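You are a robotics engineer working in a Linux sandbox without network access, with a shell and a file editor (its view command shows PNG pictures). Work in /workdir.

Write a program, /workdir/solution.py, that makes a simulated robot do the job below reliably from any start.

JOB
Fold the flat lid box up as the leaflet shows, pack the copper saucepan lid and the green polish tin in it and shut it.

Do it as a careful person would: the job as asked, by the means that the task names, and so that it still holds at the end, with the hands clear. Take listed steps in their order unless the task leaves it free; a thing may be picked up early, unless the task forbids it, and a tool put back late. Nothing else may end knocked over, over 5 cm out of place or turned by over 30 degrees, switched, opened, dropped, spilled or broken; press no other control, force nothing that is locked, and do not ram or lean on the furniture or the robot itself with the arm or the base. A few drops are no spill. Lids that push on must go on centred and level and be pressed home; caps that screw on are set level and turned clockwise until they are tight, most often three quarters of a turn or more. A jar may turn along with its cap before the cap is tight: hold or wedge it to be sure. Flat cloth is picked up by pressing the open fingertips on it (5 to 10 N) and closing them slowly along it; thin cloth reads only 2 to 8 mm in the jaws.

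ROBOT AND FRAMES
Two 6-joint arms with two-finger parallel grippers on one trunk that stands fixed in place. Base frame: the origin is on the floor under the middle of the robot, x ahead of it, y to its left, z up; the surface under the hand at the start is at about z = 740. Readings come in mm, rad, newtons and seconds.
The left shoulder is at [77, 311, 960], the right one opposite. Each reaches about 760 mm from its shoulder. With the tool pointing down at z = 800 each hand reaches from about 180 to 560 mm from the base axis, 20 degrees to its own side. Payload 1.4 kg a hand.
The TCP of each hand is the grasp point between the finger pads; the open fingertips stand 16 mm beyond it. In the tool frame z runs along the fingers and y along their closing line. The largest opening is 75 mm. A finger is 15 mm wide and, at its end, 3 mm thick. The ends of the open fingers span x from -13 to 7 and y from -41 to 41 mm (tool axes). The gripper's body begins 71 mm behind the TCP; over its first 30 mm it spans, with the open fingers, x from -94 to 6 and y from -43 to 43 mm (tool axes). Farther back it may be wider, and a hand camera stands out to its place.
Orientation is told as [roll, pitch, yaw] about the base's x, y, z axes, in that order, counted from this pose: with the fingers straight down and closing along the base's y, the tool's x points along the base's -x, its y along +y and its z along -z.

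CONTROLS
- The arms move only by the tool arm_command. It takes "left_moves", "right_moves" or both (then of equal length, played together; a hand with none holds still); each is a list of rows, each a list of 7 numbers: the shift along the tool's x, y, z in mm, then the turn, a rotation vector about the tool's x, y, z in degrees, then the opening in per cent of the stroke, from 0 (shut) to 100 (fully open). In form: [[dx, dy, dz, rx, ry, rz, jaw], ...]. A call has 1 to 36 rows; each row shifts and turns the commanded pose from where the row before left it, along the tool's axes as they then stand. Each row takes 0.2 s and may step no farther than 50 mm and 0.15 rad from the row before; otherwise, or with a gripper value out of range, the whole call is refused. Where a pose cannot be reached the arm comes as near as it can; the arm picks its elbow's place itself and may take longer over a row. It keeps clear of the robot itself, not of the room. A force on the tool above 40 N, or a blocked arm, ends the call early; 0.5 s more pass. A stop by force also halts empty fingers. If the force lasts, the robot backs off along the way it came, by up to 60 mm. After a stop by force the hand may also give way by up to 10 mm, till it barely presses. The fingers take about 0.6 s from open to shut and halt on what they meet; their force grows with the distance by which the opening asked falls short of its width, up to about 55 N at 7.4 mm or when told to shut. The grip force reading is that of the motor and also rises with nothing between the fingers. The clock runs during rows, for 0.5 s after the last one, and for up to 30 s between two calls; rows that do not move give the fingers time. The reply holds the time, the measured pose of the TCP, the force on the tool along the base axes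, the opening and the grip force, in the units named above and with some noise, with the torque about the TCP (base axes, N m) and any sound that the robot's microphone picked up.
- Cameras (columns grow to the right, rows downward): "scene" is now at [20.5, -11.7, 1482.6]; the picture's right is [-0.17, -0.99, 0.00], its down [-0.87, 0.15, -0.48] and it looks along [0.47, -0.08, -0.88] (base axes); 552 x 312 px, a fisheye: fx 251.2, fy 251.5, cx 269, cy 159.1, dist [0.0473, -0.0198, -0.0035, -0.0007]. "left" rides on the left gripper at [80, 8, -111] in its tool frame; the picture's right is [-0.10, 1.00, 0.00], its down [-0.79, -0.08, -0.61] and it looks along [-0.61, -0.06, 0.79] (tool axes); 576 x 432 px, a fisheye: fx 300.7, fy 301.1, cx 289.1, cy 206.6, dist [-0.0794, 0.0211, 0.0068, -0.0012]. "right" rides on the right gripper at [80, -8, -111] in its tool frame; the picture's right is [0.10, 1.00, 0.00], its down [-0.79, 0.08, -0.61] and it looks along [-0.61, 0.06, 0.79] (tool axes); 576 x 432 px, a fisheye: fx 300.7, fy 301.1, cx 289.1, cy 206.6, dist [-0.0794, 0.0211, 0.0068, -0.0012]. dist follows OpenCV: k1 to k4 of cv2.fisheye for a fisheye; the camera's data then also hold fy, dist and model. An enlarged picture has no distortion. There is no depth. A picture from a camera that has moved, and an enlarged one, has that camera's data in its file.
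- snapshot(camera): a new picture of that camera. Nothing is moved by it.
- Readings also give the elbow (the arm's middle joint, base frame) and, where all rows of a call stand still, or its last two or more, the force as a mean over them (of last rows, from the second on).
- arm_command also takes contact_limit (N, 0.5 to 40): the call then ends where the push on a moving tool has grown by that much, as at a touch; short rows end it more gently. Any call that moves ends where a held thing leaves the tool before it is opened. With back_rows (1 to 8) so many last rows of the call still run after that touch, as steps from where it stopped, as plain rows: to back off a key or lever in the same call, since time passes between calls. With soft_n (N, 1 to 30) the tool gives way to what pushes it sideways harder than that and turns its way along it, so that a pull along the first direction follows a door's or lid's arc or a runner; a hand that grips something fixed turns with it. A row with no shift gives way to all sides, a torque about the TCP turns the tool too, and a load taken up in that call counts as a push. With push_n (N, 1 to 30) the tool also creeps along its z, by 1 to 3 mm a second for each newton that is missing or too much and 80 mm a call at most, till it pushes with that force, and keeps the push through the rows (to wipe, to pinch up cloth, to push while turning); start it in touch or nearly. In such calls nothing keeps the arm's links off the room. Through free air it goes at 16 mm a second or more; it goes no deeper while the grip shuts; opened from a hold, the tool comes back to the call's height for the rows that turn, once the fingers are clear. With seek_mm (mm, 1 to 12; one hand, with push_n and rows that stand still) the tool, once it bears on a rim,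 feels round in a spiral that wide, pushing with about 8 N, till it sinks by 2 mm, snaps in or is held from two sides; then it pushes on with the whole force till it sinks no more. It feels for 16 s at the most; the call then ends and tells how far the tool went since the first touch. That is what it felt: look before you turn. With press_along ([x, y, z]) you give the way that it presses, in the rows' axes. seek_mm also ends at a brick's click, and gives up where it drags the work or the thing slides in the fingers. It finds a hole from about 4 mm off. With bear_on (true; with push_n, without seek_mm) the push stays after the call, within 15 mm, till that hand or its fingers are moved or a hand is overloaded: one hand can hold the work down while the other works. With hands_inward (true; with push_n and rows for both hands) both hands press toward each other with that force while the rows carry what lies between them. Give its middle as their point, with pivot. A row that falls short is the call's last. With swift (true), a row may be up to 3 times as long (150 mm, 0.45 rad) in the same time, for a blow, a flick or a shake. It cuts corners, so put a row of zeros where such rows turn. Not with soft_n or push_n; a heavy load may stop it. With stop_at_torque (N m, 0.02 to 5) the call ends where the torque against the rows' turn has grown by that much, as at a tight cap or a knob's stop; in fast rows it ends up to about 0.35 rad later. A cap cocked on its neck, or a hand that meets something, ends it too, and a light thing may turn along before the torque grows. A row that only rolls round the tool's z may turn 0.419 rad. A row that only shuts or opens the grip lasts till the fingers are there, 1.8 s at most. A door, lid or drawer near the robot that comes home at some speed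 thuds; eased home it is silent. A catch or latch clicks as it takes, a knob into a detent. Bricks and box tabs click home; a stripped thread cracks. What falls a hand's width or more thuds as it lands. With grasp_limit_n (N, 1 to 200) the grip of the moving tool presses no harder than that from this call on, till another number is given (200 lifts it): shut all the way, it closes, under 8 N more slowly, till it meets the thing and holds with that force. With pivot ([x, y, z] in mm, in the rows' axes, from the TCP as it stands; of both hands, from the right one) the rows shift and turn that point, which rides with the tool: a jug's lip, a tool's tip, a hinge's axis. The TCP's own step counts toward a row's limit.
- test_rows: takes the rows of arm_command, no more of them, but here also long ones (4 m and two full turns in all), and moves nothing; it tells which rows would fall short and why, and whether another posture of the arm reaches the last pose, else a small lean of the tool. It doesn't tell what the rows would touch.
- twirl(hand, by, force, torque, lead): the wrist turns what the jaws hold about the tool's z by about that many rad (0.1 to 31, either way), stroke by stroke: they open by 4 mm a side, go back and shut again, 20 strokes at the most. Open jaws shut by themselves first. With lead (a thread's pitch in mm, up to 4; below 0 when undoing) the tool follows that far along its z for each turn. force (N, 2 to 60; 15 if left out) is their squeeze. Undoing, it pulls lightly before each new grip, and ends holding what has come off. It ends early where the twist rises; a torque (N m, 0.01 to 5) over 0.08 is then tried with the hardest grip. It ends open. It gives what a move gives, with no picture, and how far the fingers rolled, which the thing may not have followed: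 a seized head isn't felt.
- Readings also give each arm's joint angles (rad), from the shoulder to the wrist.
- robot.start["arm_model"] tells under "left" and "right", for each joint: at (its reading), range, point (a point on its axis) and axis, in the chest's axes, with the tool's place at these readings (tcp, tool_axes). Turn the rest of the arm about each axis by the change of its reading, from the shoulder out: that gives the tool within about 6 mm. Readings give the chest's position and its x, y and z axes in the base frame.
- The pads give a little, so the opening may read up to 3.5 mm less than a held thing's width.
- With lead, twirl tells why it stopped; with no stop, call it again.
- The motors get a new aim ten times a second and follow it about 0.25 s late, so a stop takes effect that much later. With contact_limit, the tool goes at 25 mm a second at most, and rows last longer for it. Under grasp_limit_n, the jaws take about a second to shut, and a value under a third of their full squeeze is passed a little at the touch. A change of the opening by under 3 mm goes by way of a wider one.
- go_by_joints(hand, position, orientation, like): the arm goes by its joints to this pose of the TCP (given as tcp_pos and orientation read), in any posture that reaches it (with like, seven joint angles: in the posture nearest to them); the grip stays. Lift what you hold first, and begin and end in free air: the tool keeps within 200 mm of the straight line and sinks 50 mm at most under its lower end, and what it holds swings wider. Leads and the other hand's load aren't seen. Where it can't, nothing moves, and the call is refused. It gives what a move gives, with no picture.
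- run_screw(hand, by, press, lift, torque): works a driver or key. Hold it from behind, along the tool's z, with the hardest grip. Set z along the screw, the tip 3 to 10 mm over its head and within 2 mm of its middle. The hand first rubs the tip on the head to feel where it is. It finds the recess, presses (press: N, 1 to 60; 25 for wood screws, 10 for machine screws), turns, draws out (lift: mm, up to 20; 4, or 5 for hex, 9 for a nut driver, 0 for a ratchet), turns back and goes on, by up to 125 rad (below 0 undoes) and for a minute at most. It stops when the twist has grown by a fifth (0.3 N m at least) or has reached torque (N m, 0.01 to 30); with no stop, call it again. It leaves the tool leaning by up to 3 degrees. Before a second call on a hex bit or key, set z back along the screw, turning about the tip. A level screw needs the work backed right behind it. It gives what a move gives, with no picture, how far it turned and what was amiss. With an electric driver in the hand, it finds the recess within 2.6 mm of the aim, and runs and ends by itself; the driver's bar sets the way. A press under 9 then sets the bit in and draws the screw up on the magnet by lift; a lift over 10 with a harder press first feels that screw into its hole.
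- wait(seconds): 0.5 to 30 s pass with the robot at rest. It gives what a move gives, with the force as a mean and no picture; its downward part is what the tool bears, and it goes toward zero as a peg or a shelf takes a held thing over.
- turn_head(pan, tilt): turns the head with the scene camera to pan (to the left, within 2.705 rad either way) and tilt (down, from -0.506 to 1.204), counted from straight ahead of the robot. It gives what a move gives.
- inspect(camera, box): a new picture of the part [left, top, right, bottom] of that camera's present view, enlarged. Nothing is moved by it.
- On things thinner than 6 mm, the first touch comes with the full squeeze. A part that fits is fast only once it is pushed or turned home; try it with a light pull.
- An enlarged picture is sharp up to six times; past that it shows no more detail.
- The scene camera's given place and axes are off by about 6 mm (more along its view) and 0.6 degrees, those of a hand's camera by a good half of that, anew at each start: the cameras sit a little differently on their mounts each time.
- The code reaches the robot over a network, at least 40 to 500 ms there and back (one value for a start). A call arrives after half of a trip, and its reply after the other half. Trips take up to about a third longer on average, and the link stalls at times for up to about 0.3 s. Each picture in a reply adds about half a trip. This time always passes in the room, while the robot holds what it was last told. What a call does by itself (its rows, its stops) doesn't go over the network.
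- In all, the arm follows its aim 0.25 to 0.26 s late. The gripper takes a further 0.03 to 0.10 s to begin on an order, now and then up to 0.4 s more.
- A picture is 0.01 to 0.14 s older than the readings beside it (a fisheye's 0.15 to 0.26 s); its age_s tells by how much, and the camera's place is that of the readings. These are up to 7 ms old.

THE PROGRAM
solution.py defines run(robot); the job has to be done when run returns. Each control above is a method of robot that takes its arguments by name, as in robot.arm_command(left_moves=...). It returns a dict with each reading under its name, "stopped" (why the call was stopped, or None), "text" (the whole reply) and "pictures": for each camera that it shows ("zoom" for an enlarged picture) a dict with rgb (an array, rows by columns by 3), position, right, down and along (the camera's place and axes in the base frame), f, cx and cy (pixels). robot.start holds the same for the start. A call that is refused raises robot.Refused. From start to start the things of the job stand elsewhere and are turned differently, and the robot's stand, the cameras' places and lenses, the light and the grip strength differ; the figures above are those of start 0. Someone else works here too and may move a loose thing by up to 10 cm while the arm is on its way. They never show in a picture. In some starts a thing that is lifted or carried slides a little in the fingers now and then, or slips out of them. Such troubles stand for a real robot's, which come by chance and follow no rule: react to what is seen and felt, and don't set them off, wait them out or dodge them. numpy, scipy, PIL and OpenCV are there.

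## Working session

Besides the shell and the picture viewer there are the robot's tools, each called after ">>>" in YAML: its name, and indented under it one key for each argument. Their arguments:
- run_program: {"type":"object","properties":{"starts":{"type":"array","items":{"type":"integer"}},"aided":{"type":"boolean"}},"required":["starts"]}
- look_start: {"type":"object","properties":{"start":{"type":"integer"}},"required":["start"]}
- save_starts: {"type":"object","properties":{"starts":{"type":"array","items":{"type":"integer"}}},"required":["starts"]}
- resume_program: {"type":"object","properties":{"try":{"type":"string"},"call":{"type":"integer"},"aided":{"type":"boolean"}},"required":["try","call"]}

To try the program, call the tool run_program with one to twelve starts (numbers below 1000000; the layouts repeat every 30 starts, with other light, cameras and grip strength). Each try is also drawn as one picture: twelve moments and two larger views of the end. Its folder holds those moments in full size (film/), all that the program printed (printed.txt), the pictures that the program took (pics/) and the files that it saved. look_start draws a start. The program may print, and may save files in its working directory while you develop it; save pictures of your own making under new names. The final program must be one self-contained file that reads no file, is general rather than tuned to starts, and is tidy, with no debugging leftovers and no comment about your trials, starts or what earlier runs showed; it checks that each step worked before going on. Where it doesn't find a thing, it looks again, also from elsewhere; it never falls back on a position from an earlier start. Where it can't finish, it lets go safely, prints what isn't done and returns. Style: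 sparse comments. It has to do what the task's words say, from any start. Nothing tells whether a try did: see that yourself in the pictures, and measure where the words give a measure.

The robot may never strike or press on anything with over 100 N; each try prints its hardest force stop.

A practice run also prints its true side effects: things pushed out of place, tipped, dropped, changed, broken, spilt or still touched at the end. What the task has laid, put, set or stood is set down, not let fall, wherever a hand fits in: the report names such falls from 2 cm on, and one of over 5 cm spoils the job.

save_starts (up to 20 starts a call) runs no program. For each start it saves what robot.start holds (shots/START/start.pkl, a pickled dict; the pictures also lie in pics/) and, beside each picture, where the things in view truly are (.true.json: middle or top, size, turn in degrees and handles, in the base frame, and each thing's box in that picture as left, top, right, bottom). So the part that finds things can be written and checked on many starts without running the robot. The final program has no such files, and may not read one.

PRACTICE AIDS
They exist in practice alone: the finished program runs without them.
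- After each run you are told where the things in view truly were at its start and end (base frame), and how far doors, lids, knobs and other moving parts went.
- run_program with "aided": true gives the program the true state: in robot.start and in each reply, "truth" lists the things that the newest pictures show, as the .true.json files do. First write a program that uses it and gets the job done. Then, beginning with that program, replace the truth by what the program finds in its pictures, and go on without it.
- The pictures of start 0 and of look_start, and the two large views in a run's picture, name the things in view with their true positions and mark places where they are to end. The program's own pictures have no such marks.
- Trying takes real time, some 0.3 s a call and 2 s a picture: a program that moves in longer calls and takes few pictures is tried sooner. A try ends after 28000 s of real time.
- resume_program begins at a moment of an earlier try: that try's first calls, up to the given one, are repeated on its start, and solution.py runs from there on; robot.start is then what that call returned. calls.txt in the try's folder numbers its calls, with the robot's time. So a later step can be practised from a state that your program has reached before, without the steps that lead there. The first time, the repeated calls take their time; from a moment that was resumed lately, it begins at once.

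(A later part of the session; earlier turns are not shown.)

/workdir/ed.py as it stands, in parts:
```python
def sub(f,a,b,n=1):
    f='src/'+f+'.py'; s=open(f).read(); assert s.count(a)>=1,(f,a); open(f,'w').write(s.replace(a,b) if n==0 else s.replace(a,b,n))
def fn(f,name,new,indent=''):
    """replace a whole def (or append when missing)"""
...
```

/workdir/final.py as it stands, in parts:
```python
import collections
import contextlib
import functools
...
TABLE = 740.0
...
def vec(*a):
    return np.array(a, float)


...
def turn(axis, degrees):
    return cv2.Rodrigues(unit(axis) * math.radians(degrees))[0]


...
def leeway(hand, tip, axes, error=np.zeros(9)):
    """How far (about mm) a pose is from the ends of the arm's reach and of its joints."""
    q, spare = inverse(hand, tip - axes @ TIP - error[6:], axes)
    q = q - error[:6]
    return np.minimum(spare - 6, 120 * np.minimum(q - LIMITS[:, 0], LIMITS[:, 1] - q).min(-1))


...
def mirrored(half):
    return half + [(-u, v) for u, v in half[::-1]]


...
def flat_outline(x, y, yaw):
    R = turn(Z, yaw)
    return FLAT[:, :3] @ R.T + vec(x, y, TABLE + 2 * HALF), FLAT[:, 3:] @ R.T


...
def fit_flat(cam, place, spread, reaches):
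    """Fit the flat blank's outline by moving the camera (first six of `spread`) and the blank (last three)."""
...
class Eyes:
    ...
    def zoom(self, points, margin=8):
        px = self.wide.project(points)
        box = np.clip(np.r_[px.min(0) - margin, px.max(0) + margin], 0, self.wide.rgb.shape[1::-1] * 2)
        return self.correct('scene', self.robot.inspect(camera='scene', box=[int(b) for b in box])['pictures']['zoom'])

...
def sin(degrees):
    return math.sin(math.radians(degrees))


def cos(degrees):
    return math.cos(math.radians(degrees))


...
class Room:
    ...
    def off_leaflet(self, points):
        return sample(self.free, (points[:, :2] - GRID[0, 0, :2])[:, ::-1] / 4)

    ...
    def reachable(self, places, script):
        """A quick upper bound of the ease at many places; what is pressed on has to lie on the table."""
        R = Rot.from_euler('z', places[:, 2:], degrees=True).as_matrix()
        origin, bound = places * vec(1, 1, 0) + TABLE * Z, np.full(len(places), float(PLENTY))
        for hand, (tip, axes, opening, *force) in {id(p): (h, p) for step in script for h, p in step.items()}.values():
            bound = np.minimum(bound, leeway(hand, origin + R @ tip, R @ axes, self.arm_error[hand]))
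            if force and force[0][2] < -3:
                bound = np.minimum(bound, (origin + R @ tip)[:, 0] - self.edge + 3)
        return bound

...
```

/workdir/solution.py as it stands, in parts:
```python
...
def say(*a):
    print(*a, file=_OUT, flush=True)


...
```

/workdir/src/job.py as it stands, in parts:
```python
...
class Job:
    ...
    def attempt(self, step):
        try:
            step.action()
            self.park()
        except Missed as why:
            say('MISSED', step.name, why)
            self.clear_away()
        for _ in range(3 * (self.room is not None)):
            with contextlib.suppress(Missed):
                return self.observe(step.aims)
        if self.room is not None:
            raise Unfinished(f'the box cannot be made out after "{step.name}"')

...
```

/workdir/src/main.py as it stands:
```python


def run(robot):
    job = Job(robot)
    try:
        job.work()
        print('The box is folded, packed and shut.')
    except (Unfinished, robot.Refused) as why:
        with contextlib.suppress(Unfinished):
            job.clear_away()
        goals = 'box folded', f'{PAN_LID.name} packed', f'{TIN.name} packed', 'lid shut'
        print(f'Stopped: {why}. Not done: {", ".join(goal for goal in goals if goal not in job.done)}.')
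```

```bash
cd /workdir && sed -n 375,426p runs/071_start220/out.txt | cut -c1-230; echo; sed -n 404,440p runs/071_start210/out.txt | cut -c1-200
```

```text
>> saucepan lid packed 0
plan [468.5 -98.9 -12.2] -> [360. -16.  -8.] 9 []
418 take_wall r at [-0.5 -86 94.4] o49.6 g0 err [-0 -3 0] F [-8 -3 -0]  
  seen [468.  -99.1 -12.2] [0]
420 take_wall r at [ 2 -85.2 26.5] o8.7 g59 err [2 -2 3] F [-5 -3 2]  
421 shift_by_wall r at [ 1.5 -84.6 27.1] o8.7 g60 err [2 -1 0] F [1 1 -2]  
422 shift_by_wall r at [-0.5 -85 26.9] o8.7 g60 err [-0 -2 0] F [5 2 2]  
423 let_go r at [-0.4 -85.8 93.5] o49.6 g0 err [-0 -3 -0] F [0 -0 -3]  
  seen [360.1 -20.6  -8.6] [0]
plan [360.1 -20.6  -8.6] -> [360.1 -20.6  -8.6] 15 None
427 pick l at [-130.7 587.3 87.4] o75.0 g0 err [-1 0 0] F [-4 -5 0]  
saucepan lid [319.4 579.3] [321.5 580.3] None
430 pick l at [-131.3 587.1 41.5] o75.0 g0 err [-1 1 3] F [1 1 2]  
431 pick l at [-129.6 585.8 16.2] o26.6 g60 err [-1 1 2] F [-3 -3 1]  
   ! 432 stopped in row 7 (left hand): the held thing left the tool; the commanded pose is now the measured one
433 put_in l at [-128.5 585.2 205.2] o0.0 g46 err [-0 0 -0] F [-4 -7 -2]  
MISSED saucepan lid packed the left hand holds 0.0 mm
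  seen [360.5 -20.6  -8.7] [0]
== MARK saucepan_lid_packed0 call 435 time 832.3 
>> saucepan lid packed 1
plan [360.5 -20.6  -8.7] -> [360.5 -20.6  -8.7] 15 None
438 pick l at [-132.8 590.3 87.8] o74.8 g0 err [1 -1 1] F [-5 -5 1]  
saucepan lid [318.  583.8] [319.5 584.9] None
441 pick l at [-134.7 591 40.6] o74.8 g0 err [-1 1 2] F [-1 -1 3]  
442 pick l at [-133.4 588.7 16 ] o26.9 g59 err [-1 -0 1] F [0 2 2]  
443 put_in l at [-132.2 589.3 202.4] o26.9 g0 err [1 1 -2] F [-2 -3 -3]  
   ! 444 stopped in row 3 (left hand): the held thing left the tool; the commanded pose is now the measured one
445 pack l at [28.5 303.3 205.9] o0.0 g46 err [1 -1 -0] F [4 -1 2]  
446 pack l at [30.2 4.1 89.4] o0.0 g46 err [3 0 1] F [-8 7 -1]  
MISSED saucepan lid packed the left hand holds 0.0 mm
447 back_off l at [33.4 3.2 90.6] o41.4 g0 err [3 -1 1] F [-7 5 -0]  
448 back_off l at [38.3 1.1 137.1] o41.4 g0 err [5 -3 2] F [-8 6 -2]  
449 back_off l at [54.8 -8.8 201.8] o41.4 g0 err [18 -11 1] F [-8 7 -5]  
  seen [360.9 -20.3  -8.4] [8]
== MARK saucepan_lid_packed1 call 451 time 862.0 
>> saucepan lid packed 2
plan [360.9 -20.3  -8.4] -> [360.9 -20.3  -8.4] 15 None
454 pick l at [-127.5 593.4 87.5] o75.0 g0 err [-1 -1 1] F [-0 1 -0]  
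saucepan lid [322.2 586.3] [323.6 587.5] None
457 pick l at [-127.6 593.2 39.5] o75.0 g0 err [-0 -0 0] F [-2 -2 1]  
458 pick l at [-127.9 593.1 17.2] o26.6 g59 err [-1 -0 1] F [-0 -0 2]  
459 put_in l at [-126.4 595.5 205 ] o26.6 g59 err [1 2 -1] F [-4 -8 -4]  
460 pack l at [27.9 304.2 204.4] o26.6 g59 err [1 0 -2] F [-5 0 -4]  
461 pack l at [32.4 2.8 91 ] o26.6 g60 err [5 -1 1] F [-3 2 -2]  
462 pack l at [24.6 6.7 84.4] o26.6 g59 err [3 1 -2] F [9 -7 -2]  
463 pack l at [29.2 3.6 22.3] o26.6 g59 err [2 -0 1] F [-8 7 -1]  
464 pack l at [28.4 4.7 21.2] o40.6 g0 err [1 1 -1] F [5 -6 -1]  
465 pack l at [28.9 156.2 208.6] o40.6 g0 err [2 2 -0] F [8 -4 2]  
  seen [360.7 -20.1  -8.5] [0]
== MARK saucepan_lid_packed2 call 467 time 891.9 
packed? saucepan lid 31 4
>> polish tin packed 0

plan [360.  -17.2  -8.3] -> [360.  -17.2  -8.3] 18 None
438 pick l at [141.9 462.4 83.6] o75.0 g0 err [-3 -1 1] F [3 2 2]  
saucepan lid [593.2 426.4] [595.1 430. ] None
441 pick l at [157.7 472 38.9] o75.0 g0 err [-3 -2 1] F [-11 -5 2]  
442 pick l at [169.2 476.9 14.8] o0.0 g42 err [-2 -1 -1] F [7 3 -1]  
MISSED saucepan lid packed the left hand holds 0.0 mm
443 back_off l at [164.8 475.2 13.4] o41.6 g0 err [-4 -2 -1] F [0 -1 -1]  
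444 back_off l at [150 469 53.8] o41.6 g0 err [-1 -1 -2] F [7 2 -2]  
445 back_off l at [143.9 466.4 115.1] o41.6 g0 err [-1 -1 -3] F [0 -1 -2]  
  seen [360.1 -17.   -8.3] [0]
== MARK saucepan_lid_packed0 call 447 time 918.5 
packed? saucepan lid 150 395
>> saucepan lid packed 1
plan [360.1 -17.   -8.3] -> [360.1 -17.   -8.3] 18 None
450 pick l at [138.5 394 89.7] o74.6 g0 err [-1 -1 4] F [4 1 1]  
saucepan lid [567.4 354.7] [569.4 356.4] None
453 pick l at [146.2 397.1 41 ] o74.6 g0 err [-2 -1 2] F [1 -0 1]  
454 pick l at [153 398.2 17.3] o26.5 g54 err [-1 -2 3] F [4 1 2]  
455 set_aside l at [151.6 398.6 21.9] o26.5 g54 err [-2 -2 -3] F [-0 0 -4]  
456 set_down l at [39.9 477.9 16.6] o26.5 g55 err [-2 -0 2] F [-7 -5 4]  
457 set_down l at [28.5 473.4 82.5] o45.6 g0 err [-1 -2 -1] F [1 -0 -2]  
459 pick l at [40.4 476.1 88.8] o75.0 g0 err [-1 -1 2] F [-8 -5 0]  
saucepan lid [469.2 449.3] [468.4 451.9] None
462 pick l at [35.9 476.1 41.2] o75.0 g0 err [-1 -2 2] F [-0 -0 2]  
463 pick l at [36.2 479.1 16.9] o26.7 g55 err [-2 -1 2] F [-0 -1 3]  
464 put_in l at [37.9 481.2 198.3] o26.7 g55 err [-0 1 -2] F [-6 -4 -4]  
465 pack l at [25.4 303 202.4] o26.7 g54 err [-2 -1 -1] F [8 1 -0]  
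466 pack l at [26.3 2.8 90.3] o26.7 g54 err [-1 -1 2] F [-9 7 -2]  
467 pack l at [25.9 3.7 88.6] o26.7 g54 err [-2 -2 3] F [1 -0 1]  
468 pack l at [25.2 2.9 24.5] o26.7 g54 err [-2 -1 4] F [-1 -0 1]  
469 pack l at [23.9 4.2 22.6] o40.6 g0 err [-3 0 2] F [3 -3 1]  
470 pack l at [25 153.9 203.2] o40.6 g0 err [-2 -0 -0] F [-2 0 -2]  
  seen [359.8 -17.   -8.3] [0]
== MARK saucepan_lid_packed1 call 472 time 966.5 
packed? saucepan lid 30 3
>> polish tin packed 0
plan [359.8 -17.   -8.3] -> [359.8 -17.   -8.3] 18 None
```

View /workdir/runs/071_start220/film.png

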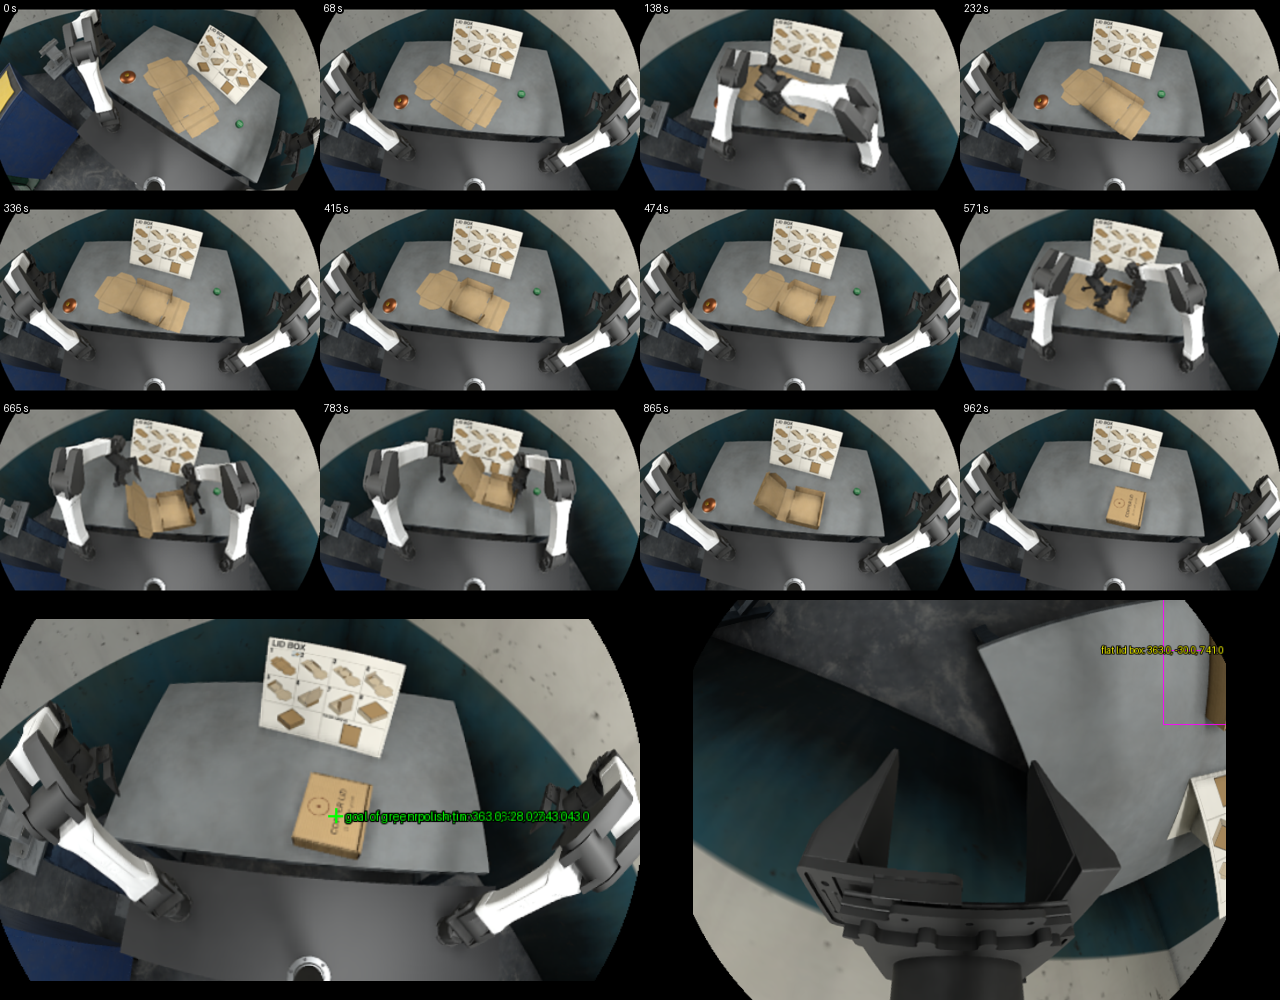

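```bash
cd /workdir && cp -r src old/src14 && awk 'length>140 {print FILENAME": "FNR": "$0}' src/kin.py src/mot.py src/vis.py src/eye.py src/ways.py src/ops.py src/room.py src/fit.py src/job.py src/main.py; cat ed.py; grep -n drawn_back src/*.py *.py | cut -c1-100 | head
```

```text
src/vis.py: 59:         'inner': ('top', (0, -148.4), (0, -1), mirrored([(38.5, -202.3), (41, -205), (71.5, -205), (74, -202.3), (96.3, -202.3), (99.3, -148.4)])),
src/ways.py: 50:     S, along, across = turn(Y, s * np.interp(angle, (30, 70), (roll, 3))), vec(s * cos(angle), 0, sin(angle)), vec(-s * sin(angle), 0, cos(angle))
src/ways.py: 60:     return vec(s * 103.5, t * 83.3, np.interp(angle, (40, 100), (20, 26)) + lift) + radius * along - (1.4 + 5.5 * sin(max(angle, 0))) * across - half, axes, 75, bend * across, half
src/ways.py: 67:     return vec(15, -86.6 - radius * cos(angle), 2.5 + lift + radius * sin(angle)) - half, axes, 75, vec(0, push + bend * sin(angle), bend * cos(angle)), half
src/ops.py: 103:     m.go(**{hand: [pin_point(u, v, axes, w) for w in (90, 17, 8, 3, 0)] + [pin_point(u, v, axes, 0, newtons * k) for k in (0.25, 0.5, 0.75)]})
src/ops.py: 197:     m.go(speed=80, right=[wall_point(a, min(r, under), lean, 0, 0, b) for a, r, lean, b in ((10, 102, 50, 0.5), (20, 100, 50, 1), (30, 92, 50, 1.5), (40, 70, 48, 2.5), (48, 50, 44, 3.5))])
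src/ops.py: 211:         (35, 12, 0, 127), (40, 12, 0, 118), (48, 12, 0, 119), (56, 13, 0, 121), (65, 14, 0, 122), (75, 22, 0.5, 112), (75, 32, 1, 81), (75, 35, 2, 49))])
src/ops.py: 224:     m.go(speed=70, settle=2, right=[wall_pinch(opening, w, 0, push) for opening, w, push in ((38, 30, -2), (34, 24, -1), (30, 19, 0), (26, 15, 0), (21, 13, 0))])
src/ops.py: 242:     m.go(right=[(vec(u, v, w), tool(0, roll, 90), opening) for v, w, roll, opening in ((-88, 18, 24, 26), (-86, 21, 20, 45), (-75, 28, 0, 75))])
src/ops.py: 339:     m.go(speed=70, left=[lid_push(max(back, 30), 50, 12, 10, 2), lid_push(max(back, 55), 52, 12, 25, 3.5)], right=[front_stop(push=n) for n in (1.5, 3)])
src/room.py: 55:             room += [leeway(hand, tip, axes, self.arm_error[hand]), (trunk - near[:, 3]).min() - 15, (self.off_leaflet(near) + 0.15 * (near[:, 2] - TABLE) - near[:, 3]).min()]
src/fit.py: 51:         self.cuts = np.float32((marks * cv2.dilate(np.uint8(level > 0.5), np.ones((5, 5)))[..., None] - 0.25) * (cam.hidden == 0)[..., None])
src/job.py: 68:             x, support = fit_flat(self.eyes.zoom(flat_outline(*place)[0]), place, vec(5, 5, 8, 0.5, 0.5, 0.5, 50, 50, 20), (20, 12, 6, 3, 3))
src/job.py: 242:                    for roll, lean, yaw in ((12, 4, 90), (12, 0, -90), (12, 24, 90), (3, 24, 90)) for s, angle in sides.items() for h in HANDS[::-1]]
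def sub(f,a,b,n=1):
    f='src/'+f+'.py'; s=open(f).read(); assert s.count(a)>=1,(f,a); open(f,'w').write(s.replace(a,b) if n==0 else s.replace(a,b,n))
def fn(f,name,new,indent=''):
    """replace a whole def (or append when missing)"""
    import re
    f='src/'+f+'.py'; s=open(f).read()
    m=re.search(r'^'+indent+r'def '+name+r'\(.*?\n(?=\n*(?:'+(indent+r'\S|' if indent else '')+r'\S|\Z))',s,re.S|re.M)
    assert m,name
    new=new.strip('\n')+'\n' if new else ''
    open(f,'w').write(s[:m.start()]+new+(s[m.end():] if new else s[m.end():].lstrip('\n')))
src/ways.py:26:def drawn_back(point, by):
final.py:603:def drawn_back(point, by):
solution.py:709:def drawn_back(point, by):
```

```bash
cd /workdir && cat > /tmp/e1.py <<'E'
from ed import *
sub('kin', 'import collections\n', '''"""Folds the lid box in the leaflet's order, packs the saucepan lid and the polish tin, and shuts it.

Both arms are first calibrated against the flat blank. After each step a hinged model of the box is fitted
to the head camera's picture, and the crease angles so found decide which step comes next.
"""
import collections
''')
fn('ways', 'drawn_back', '')
sub('vis', """        'inner': ('top', (0, -148.4), (0, -1), mirrored([(38.5""", """        'inner': ('top', (0, -148.4), (0, -1),
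                  mirrored([(38.5""")
sub('ways', """    S, along, across = turn(Y, s * np.interp(angle, (30, 70), (roll, 3))), vec(s * cos(angle), 0, sin(angle)), vec(-s * sin(angle), 0, cos(angle))
""", """    S = turn(Y, s * np.interp(angle, (30, 70), (roll, 3)))
    along, across = vec(s * cos(angle), 0, sin(angle)), vec(-s * sin(angle), 0, cos(angle))
""")
sub('ways', """    return vec(s * 103.5, t * 83.3, np.interp(angle, (40, 100), (20, 26)) + lift) + radius * along - (1.4 + 5.5 * sin(max(angle, 0))) * across - half, axes, 75, bend * across, half
""", """    hinge = vec(s * 103.5, t * 83.3, np.interp(angle, (40, 100), (20, 26)) + lift)
    return hinge + radius * along - (1.4 + 5.5 * sin(max(angle, 0))) * across - half, axes, 75, bend * across, half
""")
sub('ways', """    return vec(15, -86.6 - radius * cos(angle), 2.5 + lift + radius * sin(angle)) - half, axes, 75, vec(0, push + bend * sin(angle), bend * cos(angle)), half
""", """    force = vec(0, push + bend * sin(angle), bend * cos(angle))
    return vec(15, -86.6 - radius * cos(angle), 2.5 + lift + radius * sin(angle)) - half, axes, 75, force, half
""")
sub('ops', """for w in (90, 17, 8, 3, 0)] + [pin_point""", """for w in (90, 17, 8, 3, 0)]
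            + [pin_point""")
sub('ops', """for a, r, lean, b in ((10, 102, 50, 0.5), (20""", """for a, r, lean, b in (
        (10, 102, 50, 0.5), (20""")
sub('ops', """(56, 13, 0, 121), (65, 14, 0, 122)""", """(56, 13, 0, 121),
        (65, 14, 0, 122)""")
sub('ops', """for opening, w, push in ((38, 30, -2)""", """for opening, w, push in (
        (38, 30, -2)""")
sub('ops', """for v, w, roll, opening in ((-88, 18, 24, 26)""", """for v, w, roll, opening in (
        (-88, 18, 24, 26)""")
sub('ops', """52, 12, 25, 3.5)], right=[front_stop""", """52, 12, 25, 3.5)],
         right=[front_stop""")
sub('room', """            room += [leeway(hand, tip, axes, self.arm_error[hand]), (trunk - near[:, 3]).min() - 15, (self.off_leaflet(near) + 0.15 * (near[:, 2] - TABLE) - near[:, 3]).min()]
""", """            leaflet = self.off_leaflet(near) + 0.15 * (near[:, 2] - TABLE)
            room += [leeway(hand, tip, axes, self.arm_error[hand]), (trunk - near[:, 3]).min() - 15, (leaflet - near[:, 3]).min()]
""")
sub('fit', """        self.cuts = np.float32((marks * cv2.dilate(np.uint8(level > 0.5), np.ones((5, 5)))[..., None] - 0.25) * (cam.hidden == 0)[..., None])
""", """        on_card = cv2.dilate(np.uint8(level > 0.5), np.ones((5, 5)))
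        self.cuts = np.float32((marks * on_card[..., None] - 0.25) * (cam.hidden == 0)[..., None])
""")
sub('job', """            x, support = fit_flat(self.eyes.zoom(flat_outline(*place)[0]), place, vec(""", """            close = self.eyes.zoom(flat_outline(*place)[0])
            x, support = fit_flat(close, place, vec(""")
sub('job', """(12, 24, 90), (3, 24, 90)) for s, angle""", """(12, 24, 90), (3, 24, 90))
                   for s, angle""")
sub('room', "for hand, (tip, axes, opening, *force) in", "for hand, (tip, axes, _, *force) in")
sub('job', """            say('MISSED', step.name, why)
""", """            say('MISSED', step.name, why)
            print(f'Backing off from "{step.name}": {why}.')
""")
E
PYTHONPATH=. python3 /tmp/e1.py && python3 fin.py && diff <(cd old/src14; cat kin.py mot.py vis.py eye.py ways.py ops.py room.py fit.py job.py main.py | grep -v '^\s*\(say\|mark\)(') final.py | head -120; grep -n "^[^\"]*#" final.py; grep -n "open(\|pickle\|import os" final.py; cp final.py solution.py; python3 -c "import solution"
```

```text
1701 lines
0a1,5
> """Folds the lid box in the leaflet's order, packs the saucepan lid and the polish tin, and shuts it.
> 
> Both arms are first calibrated against the flat blank. After each step a hinged model of the box is fitted
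> to the head camera's picture, and the crease angles so found decide which step comes next.
> """
362c367,368
<         'inner': ('top', (0, -148.4), (0, -1), mirrored([(38.5, -202.3), (41, -205), (71.5, -205), (74, -202.3), (96.3, -202.3), (99.3, -148.4)])),
---
>         'inner': ('top', (0, -148.4), (0, -1),
>                   mirrored([(38.5, -202.3), (41, -205), (71.5, -205), (74, -202.3), (96.3, -202.3), (99.3, -148.4)])),
603,606d608
< def drawn_back(point, by):
<     return point[0] - by * point[1][:, 2], *point[1:3]
< 
< 
627c629,630
<     S, along, across = turn(Y, s * np.interp(angle, (30, 70), (roll, 3))), vec(s * cos(angle), 0, sin(angle)), vec(-s * sin(angle), 0, cos(angle))
---
>     S = turn(Y, s * np.interp(angle, (30, 70), (roll, 3)))
>     along, across = vec(s * cos(angle), 0, sin(angle)), vec(-s * sin(angle), 0, cos(angle))
637c640,641
<     return vec(s * 103.5, t * 83.3, np.interp(angle, (40, 100), (20, 26)) + lift) + radius * along - (1.4 + 5.5 * sin(max(angle, 0))) * across - half, axes, 75, bend * across, half
---
>     hinge = vec(s * 103.5, t * 83.3, np.interp(angle, (40, 100), (20, 26)) + lift)
>     return hinge + radius * along - (1.4 + 5.5 * sin(max(angle, 0))) * across - half, axes, 75, bend * across, half
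644c648,649
<     return vec(15, -86.6 - radius * cos(angle), 2.5 + lift + radius * sin(angle)) - half, axes, 75, vec(0, push + bend * sin(angle), bend * cos(angle)), half
---
>     force = vec(0, push + bend * sin(angle), bend * cos(angle))
>     return vec(15, -86.6 - radius * cos(angle), 2.5 + lift + radius * sin(angle)) - half, axes, 75, force, half
809c814,815
<     m.go(**{hand: [pin_point(u, v, axes, w) for w in (90, 17, 8, 3, 0)] + [pin_point(u, v, axes, 0, newtons * k) for k in (0.25, 0.5, 0.75)]})
---
>     m.go(**{hand: [pin_point(u, v, axes, w) for w in (90, 17, 8, 3, 0)]
>             + [pin_point(u, v, axes, 0, newtons * k) for k in (0.25, 0.5, 0.75)]})
903c909,910
<     m.go(speed=80, right=[wall_point(a, min(r, under), lean, 0, 0, b) for a, r, lean, b in ((10, 102, 50, 0.5), (20, 100, 50, 1), (30, 92, 50, 1.5), (40, 70, 48, 2.5), (48, 50, 44, 3.5))])
---
>     m.go(speed=80, right=[wall_point(a, min(r, under), lean, 0, 0, b) for a, r, lean, b in (
>         (10, 102, 50, 0.5), (20, 100, 50, 1), (30, 92, 50, 1.5), (40, 70, 48, 2.5), (48, 50, 44, 3.5))])
917c924,925
<         (35, 12, 0, 127), (40, 12, 0, 118), (48, 12, 0, 119), (56, 13, 0, 121), (65, 14, 0, 122), (75, 22, 0.5, 112), (75, 32, 1, 81), (75, 35, 2, 49))])
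---
>         (35, 12, 0, 127), (40, 12, 0, 118), (48, 12, 0, 119), (56, 13, 0, 121),
>         (65, 14, 0, 122), (75, 22, 0.5, 112), (75, 32, 1, 81), (75, 35, 2, 49))])
930c938,939
<     m.go(speed=70, settle=2, right=[wall_pinch(opening, w, 0, push) for opening, w, push in ((38, 30, -2), (34, 24, -1), (30, 19, 0), (26, 15, 0), (21, 13, 0))])
---
>     m.go(speed=70, settle=2, right=[wall_pinch(opening, w, 0, push) for opening, w, push in (
>         (38, 30, -2), (34, 24, -1), (30, 19, 0), (26, 15, 0), (21, 13, 0))])
948c957,958
<     m.go(right=[(vec(u, v, w), tool(0, roll, 90), opening) for v, w, roll, opening in ((-88, 18, 24, 26), (-86, 21, 20, 45), (-75, 28, 0, 75))])
---
>     m.go(right=[(vec(u, v, w), tool(0, roll, 90), opening) for v, w, roll, opening in (
>         (-88, 18, 24, 26), (-86, 21, 20, 45), (-75, 28, 0, 75))])
1045c1055,1056
<     m.go(speed=70, left=[lid_push(max(back, 30), 50, 12, 10, 2), lid_push(max(back, 55), 52, 12, 25, 3.5)], right=[front_stop(push=n) for n in (1.5, 3)])
---
>     m.go(speed=70, left=[lid_push(max(back, 30), 50, 12, 10, 2), lid_push(max(back, 55), 52, 12, 25, 3.5)],
>          right=[front_stop(push=n) for n in (1.5, 3)])
1164c1175,1176
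<             room += [leeway(hand, tip, axes, self.arm_error[hand]), (trunk - near[:, 3]).min() - 15, (self.off_leaflet(near) + 0.15 * (near[:, 2] - TABLE) - near[:, 3]).min()]
---
>             leaflet = self.off_leaflet(near) + 0.15 * (near[:, 2] - TABLE)
>             room += [leeway(hand, tip, axes, self.arm_error[hand]), (trunk - near[:, 3]).min() - 15, (leaflet - near[:, 3]).min()]
1171c1183
<         for hand, (tip, axes, opening, *force) in {id(p): (h, p) for step in script for h, p in step.items()}.values():
---
>         for hand, (tip, axes, _, *force) in {id(p): (h, p) for step in script for h, p in step.items()}.values():
1265c1277,1278
<         self.cuts = np.float32((marks * cv2.dilate(np.uint8(level > 0.5), np.ones((5, 5)))[..., None] - 0.25) * (cam.hidden == 0)[..., None])
---
>         on_card = cv2.dilate(np.uint8(level > 0.5), np.ones((5, 5)))
>         self.cuts = np.float32((marks * on_card[..., None] - 0.25) * (cam.hidden == 0)[..., None])
1395c1408,1409
<             x, support = fit_flat(self.eyes.zoom(flat_outline(*place)[0]), place, vec(5, 5, 8, 0.5, 0.5, 0.5, 50, 50, 20), (20, 12, 6, 3, 3))
---
>             close = self.eyes.zoom(flat_outline(*place)[0])
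>             x, support = fit_flat(close, place, vec(5, 5, 8, 0.5, 0.5, 0.5, 50, 50, 20), (20, 12, 6, 3, 3))
1564c1578,1579
<                    for roll, lean, yaw in ((12, 4, 90), (12, 0, -90), (12, 24, 90), (3, 24, 90)) for s, angle in sides.items() for h in HANDS[::-1]]
---
>                    for roll, lean, yaw in ((12, 4, 90), (12, 0, -90), (12, 24, 90), (3, 24, 90))
>                    for s, angle in sides.items() for h in HANDS[::-1]]
1660a1676
>             print(f'Backing off from "{step.name}": {why}.')
260:                # Card that springs off a finger counts as a lost load: go on from that row.
602:# Way points in the frame of the box: (tip, axes, opening in mm[, force[, its offset from the tip]]).
933:        # Easing off lets an ear that the wall has dragged inward spring back.
941:    # Rocking the hand frees tabs that jam on the base.
```

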